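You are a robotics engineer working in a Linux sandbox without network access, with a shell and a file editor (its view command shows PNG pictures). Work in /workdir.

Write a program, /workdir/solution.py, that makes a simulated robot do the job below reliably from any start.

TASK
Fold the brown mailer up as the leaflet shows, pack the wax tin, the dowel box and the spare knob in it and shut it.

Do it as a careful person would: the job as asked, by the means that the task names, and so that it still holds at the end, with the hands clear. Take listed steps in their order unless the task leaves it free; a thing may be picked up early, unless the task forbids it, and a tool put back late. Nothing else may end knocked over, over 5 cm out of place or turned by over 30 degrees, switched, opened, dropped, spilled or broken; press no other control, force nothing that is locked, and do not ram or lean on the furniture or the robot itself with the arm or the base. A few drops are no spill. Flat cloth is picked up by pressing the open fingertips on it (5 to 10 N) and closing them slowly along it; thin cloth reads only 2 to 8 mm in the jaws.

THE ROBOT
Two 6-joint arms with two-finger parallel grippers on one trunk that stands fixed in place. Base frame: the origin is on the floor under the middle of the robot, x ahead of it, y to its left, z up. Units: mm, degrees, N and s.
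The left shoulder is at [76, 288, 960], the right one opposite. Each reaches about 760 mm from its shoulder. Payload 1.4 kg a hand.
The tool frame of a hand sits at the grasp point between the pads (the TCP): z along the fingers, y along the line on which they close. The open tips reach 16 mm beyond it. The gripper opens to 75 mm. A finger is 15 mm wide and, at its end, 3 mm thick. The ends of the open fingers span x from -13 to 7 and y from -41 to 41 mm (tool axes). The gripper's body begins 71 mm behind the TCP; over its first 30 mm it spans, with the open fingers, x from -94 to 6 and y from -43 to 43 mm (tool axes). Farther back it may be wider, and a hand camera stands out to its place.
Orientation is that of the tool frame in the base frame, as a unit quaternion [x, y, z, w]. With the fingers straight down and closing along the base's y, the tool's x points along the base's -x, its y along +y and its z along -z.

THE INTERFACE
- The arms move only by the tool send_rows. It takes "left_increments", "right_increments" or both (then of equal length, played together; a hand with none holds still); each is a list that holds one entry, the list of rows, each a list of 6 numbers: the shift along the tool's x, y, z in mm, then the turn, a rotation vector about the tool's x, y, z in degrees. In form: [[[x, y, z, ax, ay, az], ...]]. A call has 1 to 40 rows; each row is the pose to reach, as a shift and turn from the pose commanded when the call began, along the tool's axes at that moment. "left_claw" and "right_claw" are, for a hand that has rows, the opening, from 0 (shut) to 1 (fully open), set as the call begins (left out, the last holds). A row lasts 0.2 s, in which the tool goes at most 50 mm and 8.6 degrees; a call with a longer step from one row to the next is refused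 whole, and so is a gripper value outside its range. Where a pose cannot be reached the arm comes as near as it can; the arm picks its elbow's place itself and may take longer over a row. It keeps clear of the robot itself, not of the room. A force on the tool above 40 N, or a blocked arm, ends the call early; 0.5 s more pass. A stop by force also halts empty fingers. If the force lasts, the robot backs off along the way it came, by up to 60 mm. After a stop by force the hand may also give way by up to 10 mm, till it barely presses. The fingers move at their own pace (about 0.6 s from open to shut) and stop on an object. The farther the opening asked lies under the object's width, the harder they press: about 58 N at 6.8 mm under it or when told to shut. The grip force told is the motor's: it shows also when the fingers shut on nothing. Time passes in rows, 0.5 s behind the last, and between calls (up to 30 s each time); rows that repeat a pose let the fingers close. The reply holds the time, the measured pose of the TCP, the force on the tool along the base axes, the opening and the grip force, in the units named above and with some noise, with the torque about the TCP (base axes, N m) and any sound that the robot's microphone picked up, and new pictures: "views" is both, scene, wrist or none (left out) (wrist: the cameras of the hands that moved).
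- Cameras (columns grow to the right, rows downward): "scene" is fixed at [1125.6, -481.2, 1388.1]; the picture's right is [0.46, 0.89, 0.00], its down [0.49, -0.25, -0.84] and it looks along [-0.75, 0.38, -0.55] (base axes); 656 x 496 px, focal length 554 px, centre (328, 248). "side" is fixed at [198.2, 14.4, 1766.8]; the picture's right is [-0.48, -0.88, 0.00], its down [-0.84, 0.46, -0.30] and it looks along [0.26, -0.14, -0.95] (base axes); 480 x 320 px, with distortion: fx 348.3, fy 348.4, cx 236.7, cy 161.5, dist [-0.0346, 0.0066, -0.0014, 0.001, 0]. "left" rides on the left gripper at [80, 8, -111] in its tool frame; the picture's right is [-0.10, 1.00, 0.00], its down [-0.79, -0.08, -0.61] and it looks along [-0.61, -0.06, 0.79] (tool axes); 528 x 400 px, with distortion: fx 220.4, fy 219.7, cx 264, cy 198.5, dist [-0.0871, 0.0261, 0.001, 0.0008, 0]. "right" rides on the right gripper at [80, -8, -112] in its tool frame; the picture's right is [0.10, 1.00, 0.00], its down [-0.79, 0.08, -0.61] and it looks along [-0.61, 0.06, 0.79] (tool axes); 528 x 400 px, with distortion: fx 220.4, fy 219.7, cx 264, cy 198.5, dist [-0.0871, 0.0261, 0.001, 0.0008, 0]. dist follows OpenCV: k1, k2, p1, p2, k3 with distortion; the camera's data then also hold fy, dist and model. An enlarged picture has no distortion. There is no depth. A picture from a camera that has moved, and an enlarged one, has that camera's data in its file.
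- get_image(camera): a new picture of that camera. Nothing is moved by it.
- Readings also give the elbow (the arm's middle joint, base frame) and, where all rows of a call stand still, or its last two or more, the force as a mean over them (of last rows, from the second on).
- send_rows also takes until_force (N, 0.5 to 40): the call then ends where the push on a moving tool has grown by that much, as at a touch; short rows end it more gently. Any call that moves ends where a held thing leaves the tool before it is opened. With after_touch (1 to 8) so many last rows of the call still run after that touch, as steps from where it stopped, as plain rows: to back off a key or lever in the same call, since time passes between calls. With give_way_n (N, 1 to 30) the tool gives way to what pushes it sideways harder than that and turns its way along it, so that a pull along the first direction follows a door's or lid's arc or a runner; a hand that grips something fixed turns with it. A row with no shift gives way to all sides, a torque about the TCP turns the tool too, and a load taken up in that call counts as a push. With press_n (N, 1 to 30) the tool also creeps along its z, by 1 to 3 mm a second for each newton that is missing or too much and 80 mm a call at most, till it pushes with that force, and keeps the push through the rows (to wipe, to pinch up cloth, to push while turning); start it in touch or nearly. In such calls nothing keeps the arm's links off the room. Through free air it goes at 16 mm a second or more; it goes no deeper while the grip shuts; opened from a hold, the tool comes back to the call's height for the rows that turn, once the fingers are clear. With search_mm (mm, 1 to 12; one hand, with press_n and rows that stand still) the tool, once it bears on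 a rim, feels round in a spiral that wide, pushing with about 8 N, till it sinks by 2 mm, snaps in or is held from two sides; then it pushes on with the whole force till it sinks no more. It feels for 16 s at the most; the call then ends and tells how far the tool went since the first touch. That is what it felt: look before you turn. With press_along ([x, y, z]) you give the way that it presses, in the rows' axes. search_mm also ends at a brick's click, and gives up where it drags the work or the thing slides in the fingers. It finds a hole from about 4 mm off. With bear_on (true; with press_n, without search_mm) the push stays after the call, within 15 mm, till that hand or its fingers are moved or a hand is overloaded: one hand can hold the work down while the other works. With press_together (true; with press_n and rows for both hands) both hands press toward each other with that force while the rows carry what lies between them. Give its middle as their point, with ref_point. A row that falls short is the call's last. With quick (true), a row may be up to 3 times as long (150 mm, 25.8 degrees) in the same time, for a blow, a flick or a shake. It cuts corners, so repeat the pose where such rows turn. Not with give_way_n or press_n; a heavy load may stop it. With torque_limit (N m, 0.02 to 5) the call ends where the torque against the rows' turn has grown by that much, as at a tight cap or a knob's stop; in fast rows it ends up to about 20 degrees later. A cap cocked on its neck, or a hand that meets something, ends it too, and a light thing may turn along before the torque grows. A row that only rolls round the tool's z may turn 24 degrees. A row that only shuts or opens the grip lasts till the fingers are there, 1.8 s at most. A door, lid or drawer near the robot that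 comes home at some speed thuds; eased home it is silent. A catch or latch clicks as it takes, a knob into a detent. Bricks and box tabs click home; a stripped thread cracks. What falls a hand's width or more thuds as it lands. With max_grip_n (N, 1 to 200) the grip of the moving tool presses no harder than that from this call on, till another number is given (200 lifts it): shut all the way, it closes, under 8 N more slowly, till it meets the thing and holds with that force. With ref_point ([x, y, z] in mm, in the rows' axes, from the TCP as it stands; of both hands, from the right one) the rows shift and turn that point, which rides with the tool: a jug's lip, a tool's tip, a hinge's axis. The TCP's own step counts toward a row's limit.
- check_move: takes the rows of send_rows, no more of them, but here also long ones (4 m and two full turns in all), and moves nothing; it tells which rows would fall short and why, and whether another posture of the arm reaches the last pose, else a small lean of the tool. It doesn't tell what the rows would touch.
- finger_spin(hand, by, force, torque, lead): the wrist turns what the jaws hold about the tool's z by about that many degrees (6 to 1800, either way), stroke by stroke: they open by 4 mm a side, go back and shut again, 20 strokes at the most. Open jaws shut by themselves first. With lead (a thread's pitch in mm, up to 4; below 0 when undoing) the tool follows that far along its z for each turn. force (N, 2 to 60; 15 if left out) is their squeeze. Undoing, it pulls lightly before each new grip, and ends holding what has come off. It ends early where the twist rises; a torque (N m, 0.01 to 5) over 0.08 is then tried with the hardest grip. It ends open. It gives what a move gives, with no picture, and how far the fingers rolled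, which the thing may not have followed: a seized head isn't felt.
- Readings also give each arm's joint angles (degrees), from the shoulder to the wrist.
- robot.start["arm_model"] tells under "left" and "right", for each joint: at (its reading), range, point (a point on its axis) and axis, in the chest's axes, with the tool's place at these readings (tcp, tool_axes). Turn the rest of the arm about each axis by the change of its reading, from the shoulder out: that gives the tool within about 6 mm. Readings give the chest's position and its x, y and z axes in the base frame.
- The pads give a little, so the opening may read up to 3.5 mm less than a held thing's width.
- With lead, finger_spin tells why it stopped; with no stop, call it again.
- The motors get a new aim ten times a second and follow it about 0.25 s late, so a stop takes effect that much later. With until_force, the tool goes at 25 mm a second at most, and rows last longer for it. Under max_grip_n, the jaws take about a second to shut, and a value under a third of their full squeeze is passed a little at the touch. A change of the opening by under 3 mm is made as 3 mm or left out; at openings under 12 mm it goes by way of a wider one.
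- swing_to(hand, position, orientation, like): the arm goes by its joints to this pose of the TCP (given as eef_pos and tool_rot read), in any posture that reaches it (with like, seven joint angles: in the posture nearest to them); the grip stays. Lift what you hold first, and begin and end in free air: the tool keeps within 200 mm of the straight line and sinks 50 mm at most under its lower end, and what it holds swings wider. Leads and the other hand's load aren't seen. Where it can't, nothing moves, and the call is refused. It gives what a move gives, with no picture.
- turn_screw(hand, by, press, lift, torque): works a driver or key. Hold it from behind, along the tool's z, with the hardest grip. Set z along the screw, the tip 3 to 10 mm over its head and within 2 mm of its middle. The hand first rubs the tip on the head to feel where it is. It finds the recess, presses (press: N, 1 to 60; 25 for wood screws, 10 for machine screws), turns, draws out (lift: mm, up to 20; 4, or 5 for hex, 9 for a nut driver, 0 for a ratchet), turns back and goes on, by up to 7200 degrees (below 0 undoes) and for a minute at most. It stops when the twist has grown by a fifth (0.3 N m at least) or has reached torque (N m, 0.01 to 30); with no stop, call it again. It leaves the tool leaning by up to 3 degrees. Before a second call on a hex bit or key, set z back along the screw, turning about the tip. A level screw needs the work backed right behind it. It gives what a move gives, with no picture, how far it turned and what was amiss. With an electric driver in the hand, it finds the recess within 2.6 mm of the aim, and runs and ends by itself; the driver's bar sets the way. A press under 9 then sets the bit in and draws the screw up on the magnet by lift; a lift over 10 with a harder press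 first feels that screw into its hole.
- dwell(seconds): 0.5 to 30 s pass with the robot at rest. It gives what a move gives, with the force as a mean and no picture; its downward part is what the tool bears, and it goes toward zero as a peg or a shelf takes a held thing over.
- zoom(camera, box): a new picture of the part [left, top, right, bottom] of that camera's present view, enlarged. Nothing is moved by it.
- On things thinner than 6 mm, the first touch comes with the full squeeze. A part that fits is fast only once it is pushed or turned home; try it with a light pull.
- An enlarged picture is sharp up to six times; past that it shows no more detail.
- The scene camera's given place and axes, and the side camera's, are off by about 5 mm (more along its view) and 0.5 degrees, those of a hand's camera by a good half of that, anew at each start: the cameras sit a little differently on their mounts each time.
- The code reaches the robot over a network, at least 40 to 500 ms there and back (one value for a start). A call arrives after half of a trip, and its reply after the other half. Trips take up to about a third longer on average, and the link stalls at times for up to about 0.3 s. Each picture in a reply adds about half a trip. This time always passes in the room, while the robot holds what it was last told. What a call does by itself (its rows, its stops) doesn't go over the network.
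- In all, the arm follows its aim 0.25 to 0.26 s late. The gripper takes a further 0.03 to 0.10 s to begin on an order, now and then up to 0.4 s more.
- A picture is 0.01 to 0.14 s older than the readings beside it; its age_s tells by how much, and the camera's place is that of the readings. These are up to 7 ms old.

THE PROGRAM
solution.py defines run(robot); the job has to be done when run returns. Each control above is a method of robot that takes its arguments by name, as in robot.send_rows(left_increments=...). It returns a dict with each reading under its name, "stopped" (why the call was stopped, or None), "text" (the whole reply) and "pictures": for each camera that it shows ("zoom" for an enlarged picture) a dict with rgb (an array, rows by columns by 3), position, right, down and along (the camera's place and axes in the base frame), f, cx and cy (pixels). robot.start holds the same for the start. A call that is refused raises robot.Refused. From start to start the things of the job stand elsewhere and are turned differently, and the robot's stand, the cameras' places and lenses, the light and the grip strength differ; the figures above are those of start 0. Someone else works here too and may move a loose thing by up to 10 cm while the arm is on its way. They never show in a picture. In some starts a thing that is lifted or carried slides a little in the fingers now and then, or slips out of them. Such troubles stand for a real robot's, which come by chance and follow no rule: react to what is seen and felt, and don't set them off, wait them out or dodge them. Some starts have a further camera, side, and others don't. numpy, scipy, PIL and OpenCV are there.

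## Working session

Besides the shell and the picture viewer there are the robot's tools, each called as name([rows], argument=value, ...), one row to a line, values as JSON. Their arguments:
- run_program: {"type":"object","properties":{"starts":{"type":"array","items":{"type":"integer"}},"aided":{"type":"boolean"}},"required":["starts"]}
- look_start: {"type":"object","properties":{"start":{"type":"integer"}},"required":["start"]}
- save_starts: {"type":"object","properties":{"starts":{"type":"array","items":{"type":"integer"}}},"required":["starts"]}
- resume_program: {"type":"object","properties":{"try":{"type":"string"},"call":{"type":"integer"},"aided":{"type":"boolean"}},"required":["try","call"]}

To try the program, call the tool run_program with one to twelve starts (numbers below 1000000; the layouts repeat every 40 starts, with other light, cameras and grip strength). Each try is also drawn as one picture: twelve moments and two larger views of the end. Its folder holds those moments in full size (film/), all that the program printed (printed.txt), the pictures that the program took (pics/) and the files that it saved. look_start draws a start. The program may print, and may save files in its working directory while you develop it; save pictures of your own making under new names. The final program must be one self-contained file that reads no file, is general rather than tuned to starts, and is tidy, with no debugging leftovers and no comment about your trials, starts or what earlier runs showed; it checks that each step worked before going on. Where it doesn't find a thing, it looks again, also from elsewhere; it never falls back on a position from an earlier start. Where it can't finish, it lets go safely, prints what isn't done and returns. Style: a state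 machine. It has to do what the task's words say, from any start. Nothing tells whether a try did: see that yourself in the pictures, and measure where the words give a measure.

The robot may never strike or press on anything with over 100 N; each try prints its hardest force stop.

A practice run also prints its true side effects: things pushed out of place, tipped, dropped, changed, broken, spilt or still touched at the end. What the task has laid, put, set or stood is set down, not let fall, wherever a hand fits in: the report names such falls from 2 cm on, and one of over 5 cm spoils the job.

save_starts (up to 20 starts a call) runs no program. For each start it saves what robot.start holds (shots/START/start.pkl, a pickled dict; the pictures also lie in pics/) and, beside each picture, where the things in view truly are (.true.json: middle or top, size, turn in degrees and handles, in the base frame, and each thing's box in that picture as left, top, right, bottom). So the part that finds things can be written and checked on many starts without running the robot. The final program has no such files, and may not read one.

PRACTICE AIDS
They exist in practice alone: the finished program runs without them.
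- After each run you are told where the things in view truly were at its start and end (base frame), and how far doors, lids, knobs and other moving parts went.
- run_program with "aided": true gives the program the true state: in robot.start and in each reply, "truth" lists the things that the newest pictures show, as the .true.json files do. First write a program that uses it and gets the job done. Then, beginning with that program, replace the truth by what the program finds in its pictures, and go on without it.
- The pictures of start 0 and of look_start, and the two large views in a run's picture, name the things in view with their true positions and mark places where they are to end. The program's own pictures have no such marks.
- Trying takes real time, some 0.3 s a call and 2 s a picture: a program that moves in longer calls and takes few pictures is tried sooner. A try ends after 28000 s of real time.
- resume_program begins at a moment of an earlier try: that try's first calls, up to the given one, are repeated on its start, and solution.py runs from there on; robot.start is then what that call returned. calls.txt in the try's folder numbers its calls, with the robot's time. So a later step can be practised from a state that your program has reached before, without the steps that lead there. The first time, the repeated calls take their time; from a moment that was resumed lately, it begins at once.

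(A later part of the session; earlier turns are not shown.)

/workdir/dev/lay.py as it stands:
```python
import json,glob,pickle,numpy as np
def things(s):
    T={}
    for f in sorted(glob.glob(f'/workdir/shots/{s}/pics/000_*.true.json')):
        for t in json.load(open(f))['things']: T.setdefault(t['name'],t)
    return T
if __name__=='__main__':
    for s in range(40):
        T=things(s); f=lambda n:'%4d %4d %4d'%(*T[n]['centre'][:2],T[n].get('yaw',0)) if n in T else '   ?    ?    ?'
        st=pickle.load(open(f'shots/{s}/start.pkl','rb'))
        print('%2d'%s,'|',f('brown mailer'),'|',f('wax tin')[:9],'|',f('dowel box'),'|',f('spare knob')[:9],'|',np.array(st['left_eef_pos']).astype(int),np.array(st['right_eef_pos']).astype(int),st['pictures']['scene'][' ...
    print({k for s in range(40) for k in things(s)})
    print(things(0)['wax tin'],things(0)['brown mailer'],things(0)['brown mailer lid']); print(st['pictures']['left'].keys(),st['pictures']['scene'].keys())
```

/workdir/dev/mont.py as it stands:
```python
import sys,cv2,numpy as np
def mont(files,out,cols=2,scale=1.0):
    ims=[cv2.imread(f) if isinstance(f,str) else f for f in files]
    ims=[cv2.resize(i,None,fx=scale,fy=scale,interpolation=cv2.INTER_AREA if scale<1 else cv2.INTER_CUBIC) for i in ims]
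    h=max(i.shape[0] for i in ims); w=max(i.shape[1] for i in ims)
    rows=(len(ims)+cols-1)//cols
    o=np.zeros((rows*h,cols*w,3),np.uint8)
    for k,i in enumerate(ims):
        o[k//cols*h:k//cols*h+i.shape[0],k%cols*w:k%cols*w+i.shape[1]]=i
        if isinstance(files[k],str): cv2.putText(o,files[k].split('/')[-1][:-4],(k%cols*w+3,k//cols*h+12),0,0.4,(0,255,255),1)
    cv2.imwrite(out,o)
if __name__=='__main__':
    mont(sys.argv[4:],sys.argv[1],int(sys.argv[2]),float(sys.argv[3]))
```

```bash
cd /workdir; cat src/24_things.py src/26_eyes.py; cat dev/aid.py; cat dev/l.sh dev/r.sh dev/exp.py dev/mk.sh
```

```text
# ------------------------------------------------------------------ seeing the other things

TIN, DOWELS, KNOB = 'wax tin', 'dowel box', 'spare knob'


def patch(inside, outside, height):
    """Points and weights that score 1 where a colour fills the inside and is missing from the outside."""
    points = np.concatenate([inside, outside])
    return (np.c_[points, np.full(len(points), height)],
            np.r_[np.full(len(inside), 1 / len(inside)), np.full(len(outside), -1 / len(outside))])


def rings(*radii):
    return [(radius * cos(angle), radius * sin(angle)) for radius in radii for angle in range(0, 360, 30)]


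def whiteness(sight):
    return ramp(-sight.tint, .05, .15) * ramp(sight.light, -.2, .3)


def marks(name, sight):
    """The colours that the top of a thing shows in this sight, and where it shows them."""
    if name == TIN:
        return [(sight, ramp(-sight.red, .15, .45), *patch(rings(15, 20), rings(26, 31), 20))]
    if name == KNOB:
        reddish = ramp(sight.red - .5 * sight.yellow, .08, .2)
        return [(sight, reddish, *patch(rings(7, 14), rings(20, 26), 16))]
    lengthwise = np.linspace(-27, 27, 7)
    stripe, stripe_rim = grid(lengthwise, (12, 16)), np.r_[grid(lengthwise, (5, 23)), grid((-37, -33, 33, 37), (12, 16))]
    label, label_rim = grid(lengthwise, (-16, -5, 6)), np.r_[grid(lengthwise, (-23, 14)), grid((-34, 34), (-14, -5, 4))]
    return [(sight, ramp(-sight.yellow, .35, .7), *patch(stripe, stripe_rim, 20)),
            (sight, whiteness(sight) / 2, *patch(label, label_rim, 20))]


def find_thing(name, sights, near=None, reach=130):
    """The thing's place, on the whole table or near a point, or None."""
    evidence = [mark for sight in sights for mark in marks(name, sight)]
    xs, ys = ((np.arange(170, 800, 7), np.arange(-600, 600, 7)) if near is None else
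              (around(near[0], reach, 5), around(near[1], reach, 5)))
    place, _ = sweep(evidence, xs, ys, range(0, 360, 20) if name == DOWELS else [0])
    for reach, step in ((10, 2.5), (3, .75)):
        yaws = around(place.yaw, 2 * reach, 2 * step) if name == DOWELS else [0]
        place, score = sweep(evidence, around(place.origin[0], reach, step), around(place.origin[1], reach, step), yaws)
    return place if score > .45 else None


def bare_table(sight):
    """1 where the sight shows the table, and -1 where it shows the floor or something else as grey."""
    return ((abs(sight.tint) < .08) & (sight.light > -.7)).astype(np.float32) - (sight.tint < GREY_TINT)


def find_edge(sights):
    """The x of the table's near edge."""
    ys = np.arange(-480, 481, 20)
    points, weights = patch(grid((4, 12, 24), ys), grid((-4, -12, -24), ys), 0)
    evidence = [(sight, bare_table(sight), points, weights) for sight in sights]
    return sweep(evidence, np.arange(120, 400, 2), [0], [0])[0].origin[0]


def on_leaflet(across, up):
    """Points on the leaflet, a white A3 card that leans back by 30 degrees."""
    return grid(across, up) @ vec((0, 1, 0), (sin(30), 0, cos(30)))


def find_leaflet(sights):
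    """Points that cover the leaflet, which is told by its foot on the table; none if it isn't seen."""
    across = np.linspace(-195, 195, 11)
    face = on_leaflet(across, (6, 16, 40, 120))
    table = np.r_[grid((-22, -8), across, [0]), grid((0, 15), (-235, -222, 222, 235), [0])]
    points = np.r_[face, table]
    signs = np.r_[np.ones(len(face)), -np.ones(len(table))] / len(points)
    evidence = [(sight, whiteness(sight) - bare_table(sight).clip(0), points, signs) for sight in sights]
    place, _ = sweep(evidence, np.arange(450, 950, 12), np.arange(-300, 300, 30), range(-25, 26, 5))
    x, y, _ = place.origin
    place, score = sweep(evidence, around(x, 15, 3), around(y, 40, 8), around(place.yaw, 6, 1.5))
    cover = on_leaflet(np.linspace(-215, 215, 19), np.linspace(0, 300, 13))
    return place.origin + cover @ place.axes.T if score > .4 else np.zeros((0, 3))


# ------------------------------------------------------------------ the cameras and their calibration

ARM_DOUBT = np.r_[[2] * 6, 4, 4, 4, 2, 2, 2, [1] * 6, 3, 3, 3, .4, .4, .4]  # as Arm.errors
STAND_DOUBT = np.r_[[1e-3] * 18, 5, 5, 9, .5, .5, .5]
ROUGH_SLACK = vec(10, 10, 10, 3, 3, 3)
SCATTER = vec(.4, .4, .4, .07, .07, .07)  # what is left of a camera's error when all of these are known

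# A camera's place as it is given, and the hand that carries it.
Mount = namedtuple('Mount', 'camera position axes tcp tool sensitivity')
# A camera's place in the blank's frame as a picture shows it, and the root of the information on that.
Fix = namedtuple('Fix', 'mount position axes weight')


def leaning(camera, lean, sideways=0):
    """The hand leaned toward its camera; its jaws are level unless it also leans sideways."""
    return spin(camera * Z) @ spin(lean * Y) @ spin(sideways * X) @ upright(0)


def viewpoint(target, distance, axes):
    """The aim from which a hand's camera sees the target past the fingers."""
    return Aim(target - axes @ (distance * vec(-sin(16), 0, cos(16)) + vec(80, 0, -127)), axes)


class Eyes:
    """Takes the pictures, and learns from the flat blank where the cameras and the hands truly are."""

    def __init__(self, rig):
        self.rig, self.tints = rig, {}
        self.stands = [camera for camera in rig.robot.start['pictures'] if camera not in HANDS]
        self.errors = {camera: np.zeros(24) for camera in self.stands}
        self.errors.update({hand: arm.errors for hand, arm in rig.arms.items()})

    def true_pose(self, mount):
        errors = self.errors[mount.camera]
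        error = mount.sensitivity @ errors[:18]
        twist = spin(error[3:])
        return (mount.tcp + error[:3] + twist @ (mount.position - mount.tcp + mount.tool @ errors[18:21]),
                twist @ spin(mount.tool @ errors[21:]) @ mount.axes)

    def develop(self, camera, picture):
        sight = Sight(camera, picture, self.tints.get(camera))
        self.tints[camera] = sight.table_tint
        carrier = ((*self.rig.read_pose(camera), self.rig.arms[camera].sensitivity(self.rig.joints(camera)))
                   if camera in HANDS else (sight.position, sight.axes, np.zeros((6, 18))))
        sight.mount = Mount(camera, sight.position, sight.axes, *carrier)
        sight.position, sight.axes = self.true_pose(sight.mount)
        return sight

    def take(self, camera):
        return self.develop(camera, self.rig.call('get_image', camera=camera)['pictures'][camera])

    def take_close(self, camera, points):
        """An enlarged picture of these points and their surroundings, or a whole one if they fill it."""
        lens = self.rig.robot.start['pictures'][camera]
        position, axes = lens['position'], np.array([lens['right'], lens['down'], lens['along']]).T
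        if camera in HANDS:
            tcp, tool = self.rig.pose(camera)
            first = self.rig.read_pose(camera, self.rig.robot.start)
            position, axes = tcp + tool @ first[1].T @ (position - first[0]), tool @ first[1].T @ axes
        rays = (points - position) @ axes
        pixels = lens['f'] * rays[:, :2] / np.maximum(rays[:, 2:], 1) + (lens['cx'], lens['cy'])
        margin, size = 55 * lens['f'] / np.median(rays[:, 2]), vec(*lens['rgb'].shape[1::-1])
        low, high = np.clip(pixels.min(0) - margin, 0, size), np.clip(pixels.max(0) + margin, 0, size)
        if (high - low).min() < 30 or ((high - low) / size).max() > .85:
            return self.take(camera)
        reply = self.rig.call('zoom', camera=camera, box=[int(edge) for edge in (*low, *high)])
        return self.develop(camera, reply['pictures']['zoom'])

    @staticmethod
    def fix(blank, sight, turn):
        """Where the sight's camera is, told by the blank's outline; None if that isn't clear."""
        blank = copy.deepcopy(blank)
        if turn:
            aim_roughly(blank, sight, turn)
        information = fit(blank, [sight], doubt(.01, .01), ROUGH_SLACK, (20, 12, 8, 5, 3, 2, 2))[-6:, -6:]
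        votes, _ = agreement(blank, [sight])
        if len(votes) < 50 or votes.mean() < .5:
            return None
        scatter = np.linalg.inv(information + 1e-6 * np.eye(6)) + np.diag(SCATTER ** 2)
        return Fix(sight.mount, blank.box.local(sight.position), blank.box.axes.T @ sight.axes,
                   np.linalg.inv(np.linalg.cholesky(scatter)))

    def adjust(self, blank, fixes):
        """Finds the errors, and the blank's place, that explain the fixes. Returns how far off each stays."""
        cameras = list(self.errors)
        prior = np.concatenate([[1e-4] * 3] + [(ARM_DOUBT if camera in HANDS else STAND_DOUBT) ** -2.
                                               for camera in cameras])
        for turn in range(6):
            known = np.concatenate([np.zeros(3), *self.errors.values()])
            information, pull, misses = np.diag(prior), -prior * known, []
            for fix in fixes:
                mount, box = fix.mount, blank.box
                position, axes = self.true_pose(mount)
                miss = fix.weight @ np.r_[box.at(*fix.position) - position, turn_of(box.axes @ fix.axes @ axes.T)]
                lever, slopes = np.eye(6), np.zeros((6, len(prior)))
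                lever[:3, 3:] = -skew(position - mount.tcp) * RAD
                slopes[:2, :2], slopes[:, 2] = -np.eye(2), -np.r_[np.cross(Z, position - box.origin) * RAD, Z]
                first = 3 + 24 * cameras.index(mount.camera)
                slopes[:, first:first + 24] = np.c_[lever @ mount.sensitivity, block_diag(mount.tool, mount.tool)]
                slopes = fix.weight @ slopes
                misses.append(np.linalg.norm(miss))
                trust = 1 / (1 + (misses[-1] / 4) ** 2) if turn > 1 else 1
                information += trust * slopes.T @ slopes
                pull += trust * slopes.T @ miss
            step = np.linalg.solve(information, pull)
            blank.state[:3] += step[:3]
            for errors, change in zip(self.errors.values(), step[3:].reshape(-1, 24)):
                errors += change
        return np.array(misses)


def tour(rig, hand, target, count=17):
    """Views of the target from postures of the arm that are as unlike each other as can be, in a handy order."""
    aims, postures = [], []
    for camera, lean, sideways, distance in grid(np.arange(55, 200, 18), (-10, 8, 26, 42), (-24, 0, 24), (235, 330)):
        aim = viewpoint(target, distance, leaning(camera * OUTWARD[hand], lean, sideways))
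        (q,), margin = rig.postures(hand, [aim])
        middles, radii = rig.arms[hand].balls(q, OPEN)
        if (margin > 14 and (middles[:, 2] - radii).min() > TABLE + 45
                and rig.room(hand, q, OPEN, rig.obstacles).min() > 40):
            aims.append(aim)
            postures.append(q)
    apart = cdist(postures, postures)
    chosen = [int(np.argmin(cdist([rig.joints(hand)], postures)))]
    while len(chosen) < min(count, len(aims)):
        chosen.append(int(np.argmax(apart[chosen].min(0))))
    order = [chosen.pop(0)]
    while chosen:
        order.append(chosen.pop(np.argmin(apart[order[-1], chosen])))
    return [aims[k] for k in order]


# ================= dev overlay
import sys, pickle, os, time
np.set_printoptions(precision=1, suppress=True, linewidth=220)
LOG = open('log.txt', 'w')
_print = print
def log(*a): _print(*a, file=LOG, flush=True)
def print(*a): _print(*a); log('>>', *a)
NAMES={FRONT:'front wall',BACK:'back wall',LID:'lid',TUCK:'tuck flap'}
for _n,_s in (('right',1),('left',-1)):
    for _k,_v in ((FRONT_EAR,'front ear'),(BACK_EAR,'back ear'),(WING,'lid wing'),(OUTER,'outer wall'),(TOP,'wall top'),(INNER,'inner wall')): NAMES[_k,_s]=_n+' '+_v
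SH={k:''.join(w[0] for w in v.split()) if ' ' in v else v for k,v in NAMES.items()}
class Dev:
    chunk = 4; focus = lambda job: job.mailer.points(); n = 0; truth = {}; said = {}; film = ''; verbose = True; job = None; t0 = time.time(); looks = 0; pics = []; override = True; stop = None; offset = None; shown = {}
_call, _play = Rig.call, Rig.play
def take(r):
    for t in r.get('truth') or []: Dev.truth[t['name'].replace('brown mailer ', '')] = dict(t, n=Dev.n)
def call(s, control, **k):
    r = _call(s, control, **k); Dev.n += 1; take(r)
    if control == 'send_rows':
        x = [l[:110] for l in r['text'].split('\n') if l and not l.startswith(('left_', 'right_', 'chest', 'clock', 'left joints', 'right joints', 'stops so', 'stopped'))]
        if x or r['stopped']: log('   text', Dev.n, (r['stopped'] or '')[:150], *x)
    return r
def changes():
    m = Dev.truth.get('brown mailer'); out = '%d,%d,%d' % (*m['centre'][:2], m['yaw']) if m else ''
    for k, n in NAMES.items():
        t = Dev.truth.get(n)
        if t and abs(t['now']-Dev.said.get(n, 0)) > 1.5: out += ' %s=%.0f' % (SH[k], t['now']); Dev.said[n] = t['now']
    return out
def shoot(s):
    for c in Dev.film.split():
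        take = Dev.job.eyes.develop; Dev.job.eyes.develop = lambda c, p: cv2.imwrite('f%d_%s.jpg' % (Dev.n, c), p['rgb'][..., ::-1])
        try: Dev.job.eyes.take_close(c, Dev.focus(Dev.job))
        finally: del Dev.job.eyes.develop
def play(s, rows, o):
    f = sys._getframe(1); last = ''; all_rows = rows
    while f.f_code.co_name in ('move', 'go', 'grip', 'insist', 'shift', 'swing', 'swing_apart', 'park', 'press_down', 'lift_off', 'back_off', 'let_go', 'take_front'): last = f.f_code.co_name; f = f.f_back
    tag = '%s.%s' % (f.f_code.co_name[:10], last)
    if Dev.film and len(rows) > Dev.chunk and last not in ('swing', 'park', 'swing_apart') and o.get('max_grip_n') is None:
        for k in range(0, len(rows), Dev.chunk):
            _play(s, rows[k:k + Dev.chunk], o)
            if k + Dev.chunk < len(rows):
                shoot(s); log('  .', Dev.n, ' ', *['%s w%.0f %s F%s' % (h[0], s.width(h), Dev.job.mailer.box.local(s.here(h, s.goal[h].point).at).round().astype(int), s.force(h).round().astype(int)) for h in rows[0]], changes())
        rows = []; hands = [h for h in HANDS if h + '_increments' in o]
    else: hands = list(rows[0])
    try: rows and _play(s, rows, o)
    finally:
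        for h in hands: dump('moves', (Dev.n, tag, h, s.joints(h), s.read_pose(h), s.sent[h], s.goal[h].force, [r[h] for r in all_rows[-6:]], s.force(h), h in s.adrift))
        if last not in ('swing', 'park', 'swing_apart'):
            shoot(s)
            log('  .', Dev.n, tag, *['%s w%.0f e%s F%s' % (h[0], s.width(h), (s.here(h, s.goal[h].point).at-s.goal[h].at).round().astype(int), s.force(h).round().astype(int)) for h in hands], changes() if Dev.film else '')
Rig.call, Rig.play = call, play
def pack_sight(s):
    return dict(camera=s.camera, picture={k: (cv2.imencode('.png', v)[1] if k == 'rgb' else v) for k, v in s.picture.items()}, tint=s.table_tint, pose=s.first, mount=tuple(s.mount))
_develop = Eyes.develop
def develop(self, camera, picture):
    s = _develop(self, camera, picture); s.picture = picture; s.first = (s.position, s.axes); s.n = Dev.n
    if not Dev.job.edge: dump('cal', dict(sight=pack_sight(s), truth=Dev.truth))
    return s
Eyes.develop = develop
def dump(name, x):
    with open(name + '.pkl', 'ab') as f: pickle.dump(x, f)
_accept = Job.accept
def accept(job, mailer, reach):
    before, unsure, t0 = mailer.state.copy(), dict(job.unsure), time.time(); global track
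    _track = track; got = []
    def tr(*a): got.append(_track(*a)); return got[0]
    track = tr
    try: ok = _accept(job, mailer, reach)
    finally: track = _track
    first = min(s.n for s in job.sights); Dev.looks += 1
    fresh = {n: t for n, t in Dev.truth.items() if t['n'] >= first}
    dump('looks', dict(k=Dev.looks, n=Dev.n, before=before, unsure=unsure, reach=reach, after=mailer.state.copy(), truth=Dev.truth, fresh=list(fresh), sights=[pack_sight(s) for s in job.sights], offset=Dev.offset))
    out = 'LOOK %d n%d t%d q%.2f %.0f,%.0f,%.1f' % (Dev.looks, Dev.n, job.rig.reading['clock'], got[0], *mailer.state[:3])
    if 'brown mailer' in fresh:
        t = fresh['brown mailer']; true = vec(*t['centre'][:2], t['yaw']); d = mailer.state[:3] - true; d[2] = wrap(d[2])
        if Dev.offset is None and ok: Dev.offset = d.copy(); out += ' offset%s' % d
        d = d - (Dev.offset if Dev.offset is not None else 0); out += ' d%s' % d
        if Dev.override and (np.abs(d).max() > 7 or not ok) and not t.get('tilt'): mailer.state[:3] -= d; out += ' POSE!'
    for k, n in NAMES.items():
        if n in fresh:
            now = fresh[n]['now']; e = mailer[k] - now
            if abs(e) > 4 or abs(now - Dev.shown.get(k, 0)) > 3: out += ' %s=%.0f%+.0f' % (SH[k], now, e); Dev.shown[k] = now
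            if Dev.override and (abs(e) > 9 or not ok): mailer[k] = now; out += '!'
        elif k in unsure or abs(mailer[k] - Dev.shown.get(k, 0)) > 3: out += ' %s~%.0f' % (SH[k], mailer[k]); Dev.shown[k] = mailer[k]
    if Dev.override and 'brown mailer' in fresh and not fresh['brown mailer'].get('tilt'): job.mailer, job.unsure, ok = mailer, {}, True; job.note_obstacles()
    log(out, '(%.0fs)' % (time.time() - t0)); return ok
Job.accept = accept
_find_thing = find_thing
def find_thing(name, sights, *a):
    p = _find_thing(name, sights, *a); t = Dev.truth.get(name)
    dump('things', dict(name=name, args=a, truth=t, sights=[pack_sight(s) for s in sights]))
    log('  thing', name, len(sights), p and '%.0f,%.0f,%.0f' % (*p.origin[:2], p.yaw), *([p.origin[:2] - t['centre'][:2] - (Dev.offset[:2] if Dev.offset is not None else 0), 'yaw%.0f' % wrap(p.yaw - t['yaw']) if name == DOWELS else ''] if p and t else [t and t['centre']])); return p
find_thing.__name__ = 'find_thing'
STATES = 'survey calibrate clear align pry raise_front raise_back turn square_front ears sides pack wings tuck shut'.split()
def snapshot(job):
    r = job.rig
    return dict(sent=r.sent, goal={h: tuple(g) for h, g in r.goal.items()}, reading={k: v for k, v in r.reading.items() if k not in ('pictures', 'text', 'truth')}, errors=job.eyes.errors, tints=job.eyes.tints, state=job.mailer.state, edge=job.edge, leaflet=job.leaflet, things={n: (*p.origin[:2], p.yaw) for n, p in job.things.items()}, packed=job.packed, clicked=job.clicked, unsure=job.unsure, tries=job.tries, dev=(Dev.truth, Dev.offset, Dev.looks, Dev.shown))
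def wrap_state(name):
    f = getattr(Job, name)
    def g(job):
        if Dev.stop and name in Dev.stop.split(): dump('state', (Dev.n, name, snapshot(job))); raise Stuck('go on (dev stop at %s %d)' % (name, Dev.n))
        if getattr(Dev, 'last', None) != Dev.n: dump('state', (Dev.n, name, snapshot(job))); Dev.last = Dev.n
        n = Dev.n
        try: return f(job)
        finally:
            if Dev.n > n: log('STATE %s %d..%d t%d real%d' % (name, n, Dev.n, job.rig.reading['clock'], time.time() - Dev.t0))
            if name == 'calibrate' and job.edge:
                m = job.eyes.adjust(job.mailer, job.fixes); log('cal edge', job.edge, Counter(f.mount.camera for f in job.fixes), 'miss', np.percentile(m, (50, 90, 100)))
    g.__name__ = name; setattr(Job, name, g)
for _n in STATES:
    if hasattr(Job, _n): wrap_state(_n)
def begin(robot):
    take(robot.start); Dev.job = Job(robot); return Dev.job
def resume(robot, run, n):
    with open(f'/workdir/runs/{run}/state.pkl', 'rb') as f:
        while True:
            k, name, x = pickle.load(f)
            if k == n: break
    first = pickle.load(open(f'/workdir/runs/{run}/start.pkl', 'rb')); now = dict(robot.start); robot.start.update(first); Dev.n = n
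    pickle.dump(first, open('start.pkl', 'wb'))
    job = Dev.job = Job(robot); r = job.rig; r.reading = x['reading']; r.sent, r.goal = x['sent'], {h: Aim(*g) for h, g in x['goal'].items()}
    for c, e in x['errors'].items(): job.eyes.errors[c][:] = e
    job.eyes.tints, job.mailer.state, job.edge, job.packed, job.unsure, job.tries = x['tints'], x['state'], x['edge'], x['packed'], x['unsure'], x['tries']
    job.clicked = x.get('clicked', set()); r.adrift = set(); job.leaflet = x['leaflet']; job.things = {k: Place(*p) for k, p in x['things'].items()}; Dev.truth, Dev.offset, Dev.looks, Dev.shown = x['dev']; job.note_obstacles()
    job.survey = getattr(job, name); return job
def guard(f):
    def g(robot):
        if robot.start.get('clock', 1) == 0: pickle.dump(dict(robot.start), open('start.pkl', 'wb'))
        try: f(robot)
        except Exception as e:
            import traceback; log(''.join('%s:%d ' % (t.name, t.lineno) for t in traceback.extract_tb(e.__traceback__)), repr(e))
        log('END n%d t%d real%d' % (Dev.n, Dev.job.rig.reading['clock'], time.time() - Dev.t0))
    return g
def filmed(name, film='side', chunk=40):
    f = globals()[name]
    def g(*a, **k):
        old = Dev.film, Dev.chunk; Dev.film, Dev.chunk = film if film in Dev.job.eyes.stands or ' ' in film else 'scene', chunk
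        try: return f(*a, **k)
        finally: Dev.film, Dev.chunk = old
    globals()[name] = g
# usage: l.sh N [all]  - the log of the N newest runs
for d in $(ls -d /workdir/runs/* | sort -V | tail -${1:-1}); do echo "## $(basename $d)"; if [ -z "$2" ]; then grep -v '^  \.' $d/log.txt; else cat $d/log.txt; fi | cut -c1-210; done
# usage: r.sh RUN from to - the move lines of a run between two calls
awk -v a=$2 -v b=$3 '$1=="." && $2>=a && $2<=b {$1="";print} $1=="text" && $2>=a && $2<=b' /workdir/runs/$1/log.txt | cut -c1-190
def run(robot):
    Dev.override = False
    begin(robot).run()
cd /workdir; (cat src/*.py dev/aid.py dev/exp.py; echo "run=guard(run)") > solution.py; mkdir -p dev/old; cp dev/exp.py dev/old/exp_$(ls -d runs/* | sort -V | tail -1 | cut -c6-8)_next.py
```

```bash
cd /workdir; for s in 44 45 53; do echo "## $s"; grep -v '^  \.' runs/073_start$s/log.txt | cut -c1-200; done
```

```text
## 44
STATE calibrate 0..82 t133 real166
cal edge 212.0 Counter({'right': 20, 'left': 19, 'scene': 2, 'side': 2}) miss [2.2 3.4 3.8]
  thing spare knob 4 458,-310,0 [-8.   0.2] 
  thing wax tin 4 350,246,0 [-10.5   1.2] 
  thing dowel box 4 412,-445,20 [-4.8  0. ] yaw0
  thing spare knob 1 432,-257,0 [-8.8  3.8] 
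  thing spare knob 1 436,-258,0 [-4.8  2.8] 
STATE clear 82..101 t169 real217
  thing wax tin 1 350,247,0 [-10.5   2. ] 
STATE clear 101..111 t187 real233
LOOK 1 n117 t192 q0.83 382,45,125.5 offset[-10.2   1.3   0.5] d[0. 0. 0.] (1s)
STATE clear 111..117 t192 real240
LOOK 2 n129 t215 q0.82 396,90,103.9 d[ 0.5 -0.7 -0.6] tf~-3 (1s)
STATE align 117..129 t215 real277
LOOK 3 n146 t244 q0.76 391,90,104.2 d[ 0.9  0.6 -0.3] fw~16 (4s)
STATE pry 129..146 t244 real317
LOOK 4 n160 t271 q0.73 348,76,105.2 d[ 0.8 -0.5 -0.2] fw~21 lfe~-4 (2s)
STATE raise_front 146..160 t271 real351
LOOK 5 n174 t298 q0.73 338,70,105.0 d[ 1.  -0.7 -0.5] fw=31-2 (4s)
STATE raise_front 160..174 t298 real385
LOOK 6 n188 t325 q0.79 338,69,104.9 d[ 1.4 -1.1 -0.6] fw=69-2 lfe~-0 (2s)
STATE raise_front 174..188 t325 real417
LOOK 7 n221 t404 q0.69 384,166,-104.6 d[ 1.7 -0.6 -0. ] fw=42-3 bw=71-1 tf=0+0 (6s)
STATE raise_back 188..221 t404 real570
LOOK 8 n234 t429 q0.72 402,4,-90.2 d[2.3 0.3 0.3] fw~40 (2s)
STATE turn 221..234 t429 real602
LOOK 9 n249 t460 q0.74 401,2,-90.5 d[ 0.9 -0.9  0. ] fw~86 (2s)
STATE square_front 234..249 t460 real640
LOOK 10 n271 t510 q0.71 402,3,-90.8 d[ 0.8  0.  -0.3] fw~87 lfe=91-0 lbe~91 (5s)
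STATE ears 249..271 t510 real738
LOOK 11 n293 t563 q0.69 403,1,-90.2 d[ 0.6 -0.  -0.6] fw~87 rfe=92+0 rbe=89-0 (5s)
STATE ears 271..293 t563 real836
LOOK 12 n325 t620 q0.65 406,2,-91.6 d[ 0.6  0.  -0.1] fw~87 bw~84 row=51-1 rwt=40+47 riw=64-50 lfe=88+1 low~3 lwt~4 (6s)
STATE sides 293..325 t620 real931
LOOK 13 n354 t671 q0.64 408,4,-92.1 d[1.1 0.6 0.4] fw~87 bw~85 row=90+7 rwt=76+10 riw=103-9 (4s)
STATE sides 325..354 t671 real999
   text 368  heard: click, click
LOOK 14 n378 t711 q0.53 356,-67,-82.4 d[6.1 0.1 0.1] fw=87-4 bw~90 rfe=88+4 row=50+44 rwt=44+43 riw=64+29 lfe~92 low~89 lwt=88+2 liw~88 (4s)
STATE sides 354..378 t711 real1059
LOOK 15 n391 t732 q0.57 385,-0,-89.8 d[ 0.6  0.2 -0.2] fw~90 bw~87 row=50+42 rwt=44+44 riw=64+29 liw~91 (1s)
STATE pack 378..391 t732 real1082
  thing spare knob 1 549,-432,0 [4.5 1.2] 
LOOK 16 n402 t751 q0.49 387,-1,-89.7 d[ 1.9 -0.8 -0.2] row~95 rwt~88 riw=64+29 lbe=90+4 (0s)
LOOK 17 n411 t761 q0.57 386,-1,-89.8 d[ 1.  -0.1 -0.2] row=50+42 rwt=44+44 riw=64+29 lbe~94 (1s)
  thing spare knob 4 361,3,0 [0.8 1.3] 
STATE pack 391..411 t761 real1109
  thing wax tin 1 427,448,0 [-5.   5.2] 
LOOK 18 n422 t777 q0.57 385,1,-89.7 d[-0.   1.9 -0.2] rfe~92 row~93 rwt~88 riw=64+29 lbe=90+4 (0s)
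LOOK 19 n431 t787 q0.58 386,-1,-89.8 d[ 0.9 -0.  -0.2] rfe=88+4 row=50+40 rwt=44+43 riw=64+28 lbe~94 (0s)
  thing wax tin 4 403,36,0 [2.8 0. ] 
STATE pack 411..431 t787 real1135
  thing dowel box 1 413,-445,22 [ 6.2 -1.3] yaw2
LOOK 20 n442 t804 q0.53 387,-1,-89.8 d[ 1.9 -0.4 -0.2] row=50+44 rwt=44+43 riw=64+28 (0s)
LOOK 21 n451 t814 q0.57 386,-1,-89.8 d[ 0.8 -0.5 -0.2] row=41+57 rwt=45+44 riw=64+29 (0s)
  thing dowel box 4 381,-43,-2 [ 0.5 -0.5] yaw-2
STATE pack 431..451 t814 real1164
LOOK 22 n468 t847 q0.57 386,-0,-89.3 d[ 0.8 -0.4  0.2] rlw=101-0 row=44+52 rwt=44+44 riw=64+29 (4s)
STATE wings 451..468 t847 real1226
LOOK 23 n485 t882 q0.57 385,-1,-89.6 d[ 1.2  0.1 -0.1] row=44+53 rwt=44+44 riw=64+29 llw=103-1 (3s)
STATE wings 468..485 t882 real1314
LOOK 24 n507 t924 q0.60 387,0,-89.4 d[1.2 0.9 0.1] bw~91 lid=-4+1 tf=65-1 rfe=88+5 row=44+52 rwt=44+45 riw=64+30 (3s)
STATE tuck 485..507 t924 real1432
LOOK 25 n525 t959 q0.59 363,-2,-94.7 d[ 1.5 -0.  -0.1] lid=91-1 tf~125 rfe=88+5 row=43+53 rwt=44+45 riw=63+31 lwt=88-5 (7s)
STATE shut 507..525 t959 real1512
>> The mailer is folded, packed and shut.
END n525 t959 real1512
## 45
STATE survey 0..8 t13 real34
   text 67  right hand out of reach, approached as far as the arm can: row 7 (row 7: the arm would meet the robot's body; 
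STATE calibrate 8..67 t124 real141
>> In "calibrate": a move was stopped (out of reach).
   text 134  right hand out of reach, approached as far as the arm can: row 2 (row 2: the arm would meet the robot's body; 
STATE calibrate 75..134 t241 real266
>> In "calibrate": a move was stopped (out of reach).
   text 201  right hand out of reach, approached as far as the arm can: row 2 (row 2: the arm would meet the robot's body; 
STATE calibrate 142..201 t356 real376
>> In "calibrate": a move was stopped (out of reach).
>> Not done: could not calibrate the arms; the mailer is not packed and shut.
END n211 t371 real386
## 53
STATE calibrate 0..82 t129 real157
cal edge 270.0 Counter({'right': 20, 'left': 20, 'scene': 2, 'side': 2}) miss [1.8 2.5 3.6]
  thing spare knob 4 386,-256,0 [ 1.2 -1.2] 
  thing wax tin 4 333,456,0 [1.8 0.2] 
  thing dowel box 4 554,-333,-5 [3.5 0.8] yaw0
  thing spare knob 1 391,-252,0 [6.2 2.8] 
   text 95 stopped in row 5 (right hand): the held thing left the tool; the commanded pose is now the measured one
STATE clear 82..95 t156 real197
>> In "clear": a move was stopped (stopped in row 5 (right hand): the held thing left the tool; the commanded pose is now the measured one).
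LOOK 1 n108 t168 q0.89 435,146,66.7 offset[ 3.3 -0.  -0.3] d[0. 0. 0.] (1s)
  thing spare knob 4 451,-458,0 [-1.6  2.5] 
  thing dowel box 1 552,-334,-5 [-1.6  0. ] yaw0
STATE clear 108..124 t193 real233
LOOK 2 n130 t199 q0.89 435,146,66.7 d[ 0.   0.1 -0. ] (0s)
STATE clear 124..130 t199 real240
LOOK 3 n142 t221 q0.74 364,107,80.5 d[-0.5 -1.   0.8] (1s)
STATE align 130..142 t221 real274
LOOK 4 n154 t242 q0.78 347,101,83.2 d[-1.1 -0.3  0.6] (1s)
STATE align 142..154 t242 real306
LOOK 5 n166 t261 q0.77 362,104,85.5 d[-1.1 -0.7  0.8] (1s)
STATE align 154..166 t261 real333
LOOK 6 n178 t281 q0.81 371,104,88.6 d[-1.3 -0.3 -0.1] (0s)
STATE align 166..178 t281 real358
LOOK 7 n190 t299 q0.79 377,105,90.2 d[-0.7 -0.5  0.5] (0s)
STATE align 178..190 t299 real381
LOOK 8 n202 t318 q0.80 381,104,91.7 d[-1.  -0.8 -0. ] (1s)
STATE align 190..202 t318 real404
LOOK 9 n214 t338 q0.80 388,106,93.6 d[-0.6  0.3 -0. ] (0s)
STATE align 202..214 t338 real425
LOOK 10 n231 t365 q0.59 382,104,93.5 d[-0.5  0.2  0.9] fw~18 (1s)
STATE pry 214..231 t365 real456
LOOK 11 n245 t392 q0.60 351,98,93.5 d[-0.3  1.4  0.8] fw=22-8 lid~-3 (2s)
STATE raise_front 231..245 t392 real487
LOOK 12 n259 t418 q-0.05 358,96,93.3 d[ 7.7 -0.6  0.6] fw=42+16 lfe~3 (2s)
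LOOK 13 n265 t423 q0.19 356,96,93.3 d[ 5.4 -1.2  0.6] fw=42+9 (1s)
LOOK 14 n271 t435 q0.54 353,96,93.8 d[ 3.  -0.6  1.1] rfe~3 (1s)
STATE raise_front 245..271 t435 real560
LOOK 15 n285 t470 q0.71 350,94,93.6 d[-0.4 -0.9  0.9] fw=68-2 rfe=0+0 (2s)
STATE raise_front 271..285 t470 real611
LOOK 16 n318 t549 q0.66 382,167,-104.9 d[ 1.7 -0.7  0.4] fw=42-2 bw=71-1 lid=0+1 lfe=-0-1 (4s)
STATE raise_back 285..318 t549 real755
LOOK 17 n331 t572 q0.69 399,2,-90.2 d[ 1.6 -0.8  0.1] fw~39 (2s)
STATE turn 318..331 t572 real783
LOOK 18 n346 t602 q0.61 398,2,-90.5 d[-0.6 -0.9  0.9] fw=87+0 (2s)
STATE square_front 331..346 t602 real824
LOOK 19 n368 t651 q0.65 399,3,-91.0 d[-0.8 -1.   0.3] lfe=94-12 lbe~90 (4s)
STATE ears 346..368 t651 real916
LOOK 20 n390 t703 q0.67 399,2,-91.0 d[ 0.3 -1.2  0.4] rfe=92-2 rbe=89-1 lfe=94-14 (5s)
STATE ears 368..390 t703 real1007
   text 410  heard: click, click
LOOK 21 n420 t756 q0.56 406,4,-90.7 d[ 0.6 -1.3  0.6] fw~88 bw~86 rfe=90+4 row=90+0 rwt=87-3 riw=92-114 lfe=90-8 low~5 (5s)
STATE sides 390..420 t756 real1086
   text 434  heard: click, click
LOOK 22 n444 t796 q0.64 407,-0,-91.3 d[ 0.  -1.3  1. ] fw~88 bw~89 lfe=90-5 low=90+0 lwt=90-5 liw~75 (4s)
STATE sides 420..444 t796 real1147
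  thing spare knob 1 445,-467,0 [-7.3 -5.7] 
STATE pack 444..449 t812 real1157
>> In "pack": the jaws missed the thing.
LOOK 23 n459 t821 q0.67 408,-1,-91.4 d[ 0.5 -1.6  0.9] lfe=90-4 lwt=90-5 liw~92 (0s)
  thing spare knob 4 450,-457,0 [-1.3  2.3] 
  thing spare knob 1 446,-465,0 [-5.3 -6. ] 
STATE pack 459..470 t837 real1178
>> In "pack": the jaws missed the thing.
LOOK 24 n480 t847 q0.66 408,-1,-91.4 d[ 0.4 -1.5  0.9] lfe~85 lwt=90-6 (1s)
  thing spare knob 4 451,-456,0 [-2.3  2.8] 
  thing spare knob 1 446,-465,0 [-7.8 -6.2] 
STATE pack 480..491 t863 real1202
>> In "pack": the jaws missed the thing.
LOOK 25 n501 t873 q0.64 408,-1,-91.4 d[ 0.3 -1.9  0.9] lwt=90-7 (0s)
  thing spare knob 4 451,-456,0 [-2.6  2.5] 
  thing spare knob 1 445,-466,0 [-8.3 -7.5] 
STATE pack 501..512 t890 real1226
>> In "pack": the jaws missed the thing.
LOOK 26 n522 t899 q0.67 408,-1,-91.4 d[ 0.5 -1.9  0.9] lwt=90-8 liw=91+5 (1s)
  thing spare knob 4 451,-455,0 [-2.6  2.3] 
  thing spare knob 1 445,-465,0 [-8.3 -7.7] 
STATE pack 522..533 t916 real1263
>> In "pack": the jaws missed the thing.
LOOK 27 n543 t926 q0.65 407,-1,-91.4 d[ 0.  -1.8  0.9] lwt=90-9 liw=91+5 (0s)
  thing spare knob 4 451,-456,0 [-2.6  1.5] 
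  thing spare knob 1 446,-464,0 [-7.6 -6.7] 
STATE pack 543..554 t942 real1298
>> In "pack": the jaws missed the thing.
LOOK 28 n564 t952 q0.67 408,-1,-91.4 d[ 0.4 -1.8  0.9] rwt=87-4 lwt=90-10 liw=91+6 (0s)
  thing spare knob 4 451,-456,0 [-2.3  0.5] 
STATE pack 564..570 t957 real1320
>> Not done: could not pack the spare knob; the mailer is not packed and shut.
END n572 t962 real1324
```

```bash
cd /workdir; ls runs/073_start53 runs/073_start53/film; ls runs/073_start53/pics | wc -l; cat dev/h2.py dev/sol.py; sh dev/r.sh 073_start53 82 100;  sh dev/r.sh 073_start53 444 452
```

```text
runs/073_start53:
cal.pkl
calls.txt
film
film.png
log.txt
looks.pkl
moves.pkl
pics
printed.txt
solution.py
start.pkl
state.pkl
things.pkl

runs/073_start53/film:
00_0s.png
01_41s.png
02_96s.png
03_137s.png
04_186s.png
05_262s.png
06_406s.png
07_558s.png
08_697s.png
09_818s.png
10_906s.png
11_963s.png
392
from sol import *
def loadall(f):
    out=[]
    with open(f,'rb') as h:
        while True:
            try: out.append(pickle.load(h))
            except EOFError: return out
def sight_of(d):
    p=dict(d['picture']); p['rgb']=cv2.imdecode(p['rgb'],1); s=Sight(d['camera'],p,d['tint']); s.position,s.axes=d['pose']; s.rgb=cv2.undistort(p['rgb'],s.lens,vec(*p.get('dist',[0]*5))); return s
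if __name__=='__main__':
    L=loadall('/workdir/runs/060_start3/cal.pkl'); T=L[-1]['truth']; m=true_mailer({'brown mailer':T['brown mailer']}); m.state[:2]-=(7,0)
    acc={1:[],-1:[]}
    for d in L[8:]:
        s=sight_of(d['sight']); mm=copy.deepcopy(m); aim_roughly(mm,s,3); fit(mm,[s],doubt(.01,.01),ROUGH_SLACK,(20,12,8,5,3,2,2))
        for side in (1,-1):
            P=grid(np.arange(-60,60,.2),side*np.arange(80,220,.2),[1.6])[:,[1,0,2]]; px=s.project(m.box.origin+P@m.box.axes.T)
            if (px>0).all() and (px<s.tint.shape[::-1]).all():
                dist=np.linalg.norm(m.box.at(side*150,0)-s.position)/s.lens[0,0]
                acc[side].append((dist,cv2.remap(s.rgb,px.reshape(600,700,2).astype(np.float32),None,cv2.INTER_CUBIC).astype(float)))
    A=sorted(acc[1]+acc[-1],key=lambda a:a[0])[:24]; im=np.median([a[1]/a[1].mean() for a in A],0); im=np.clip(im*130,0,255).astype(np.uint8)[...,::-1].copy()
    for x in (90.9,95.7,149.8,154.6,207.7): cv2.line(im,(int((x-80)*5),0),(int((x-80)*5),25),(0,0,255))
    cv2.imwrite('/tmp/m.png',im); print(len(A),A[0][0],A[-1][0])
# loads src/*.py into this module, plus drawing helpers
import glob,sys,os,pickle,json,time
os.environ['OMP_NUM_THREADS']=os.environ['OPENBLAS_NUM_THREADS']='1'
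sys.path.insert(0,'/workdir/dev')
for _f in sorted(glob.glob('/workdir/src/*.py')): exec(compile(open(_f).read(),_f,'exec'))
from mont import mont
from lay import things
np.set_printoptions(precision=1,suppress=True,linewidth=220)
def picture_of(s):
    l=s.light+4.5; r,y=s.red+.09,s.yellow+.2; g=l-(r-y)/3
    return np.clip(np.exp(np.dstack([g-y,g,g+r]))*1.3,0,255).astype(np.uint8)
def draw(m,s,crop=True,size=400,reach=2.5):
    im=picture_of(s); e=m.edges(s,m.frames()); P=s.project(m.points()); H,W=im.shape[:2]
    lo,hi=(np.clip(P.min(0)-15,0,(W-50,H-50)).astype(int),np.clip(P.max(0)+15,50,(W,H)).astype(int)) if crop else (np.zeros(2,int),np.array([W,H]))
    k=min(size/(hi[0]-lo[0]),size*.8/(hi[1]-lo[1])); im=cv2.resize(im[lo[1]:hi[1],lo[0]:hi[0]],None,fx=k,fy=k,interpolation=cv2.INTER_CUBIC)
    if len(e.owners):
        o,c,h=trace(s,e,reach)
        for p,ci,hi_,b in zip((e.pixels+.5-lo)*k-.5,c,h,e.bare): cv2.circle(im,tuple((p*8).round().astype(int)),8,(255,80,0) if hi_ else ((0,255,0) if b else (255,255,0)) if ci>.4 else (0,0,255) if b else (255,0,255),-1,cv2.LINE_AA,3)
    return im
def start(s): return pickle.load(open(f'/workdir/shots/{s}/start.pkl','rb'))
NAMES={FRONT:'front wall',BACK:'back wall',LID:'lid',TUCK:'tuck flap'}
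for _n,_s in (('right',1),('left',-1)):
    for _k,_v in ((FRONT_EAR,'front ear'),(BACK_EAR,'back ear'),(WING,'lid wing'),(OUTER,'outer wall'),(TOP,'wall top'),(INNER,'inner wall')): NAMES[_k,_s]=_n+' '+_v
SH={k:''.join(w[0] for w in v.split()) if ' ' in v else v for k,v in NAMES.items()}
def true_mailer(T):
    m=Mailer(); t=T['brown mailer']; m.box=Place(*t['centre'][:2],t['yaw'])
    for k,n in NAMES.items():
        if n in T: m[k]=T[n]['now']
    return m
def diff(m,t,tol=3):
    d=m.state[:3]-t.state[:3]; d[2]=wrap(d[2])
    return '%s '%d+' '.join('%s%.0f%+.0f'%(SH[k],t[k],m[k]-t[k]) for k in NAMES if abs(m[k]-t[k])>tol)
 90 fetch.go r w75 e[0 0 1] F[0 0 0]
 92 pick_up.go r w75 e[0 0 1] F[0 0 0]
 93 pick_up.grip r w33 e[-1 0 0] F[ 0 -1 0]
 94 pick_up.go r w33 e[ 0 0 -1] F[ 0 0 -2]
   text 95 stopped in row 5 (right hand): the held thing left the tool; the commanded pose is now the measured one
 97 release.grip r w18 e[ 0 0 -1] F[0 0 0]
 98 release.shift r w18 e[-1 0 -2] F[0 0 0]
 446 fetch.go r w74 e[0 1 1] F[0 0 0]
 448 pick_up.go r w74 e[0 0 1] F[0 0 0]
 449 pick_up.grip r w25 e[0 0 0] F[0 0 1]
 450 release.grip r w42 e[0 0 0] F[ 0 0 -1]
 451 release.shift r w42 e[ 0 1 -2] F[ 0 0 -1]
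```

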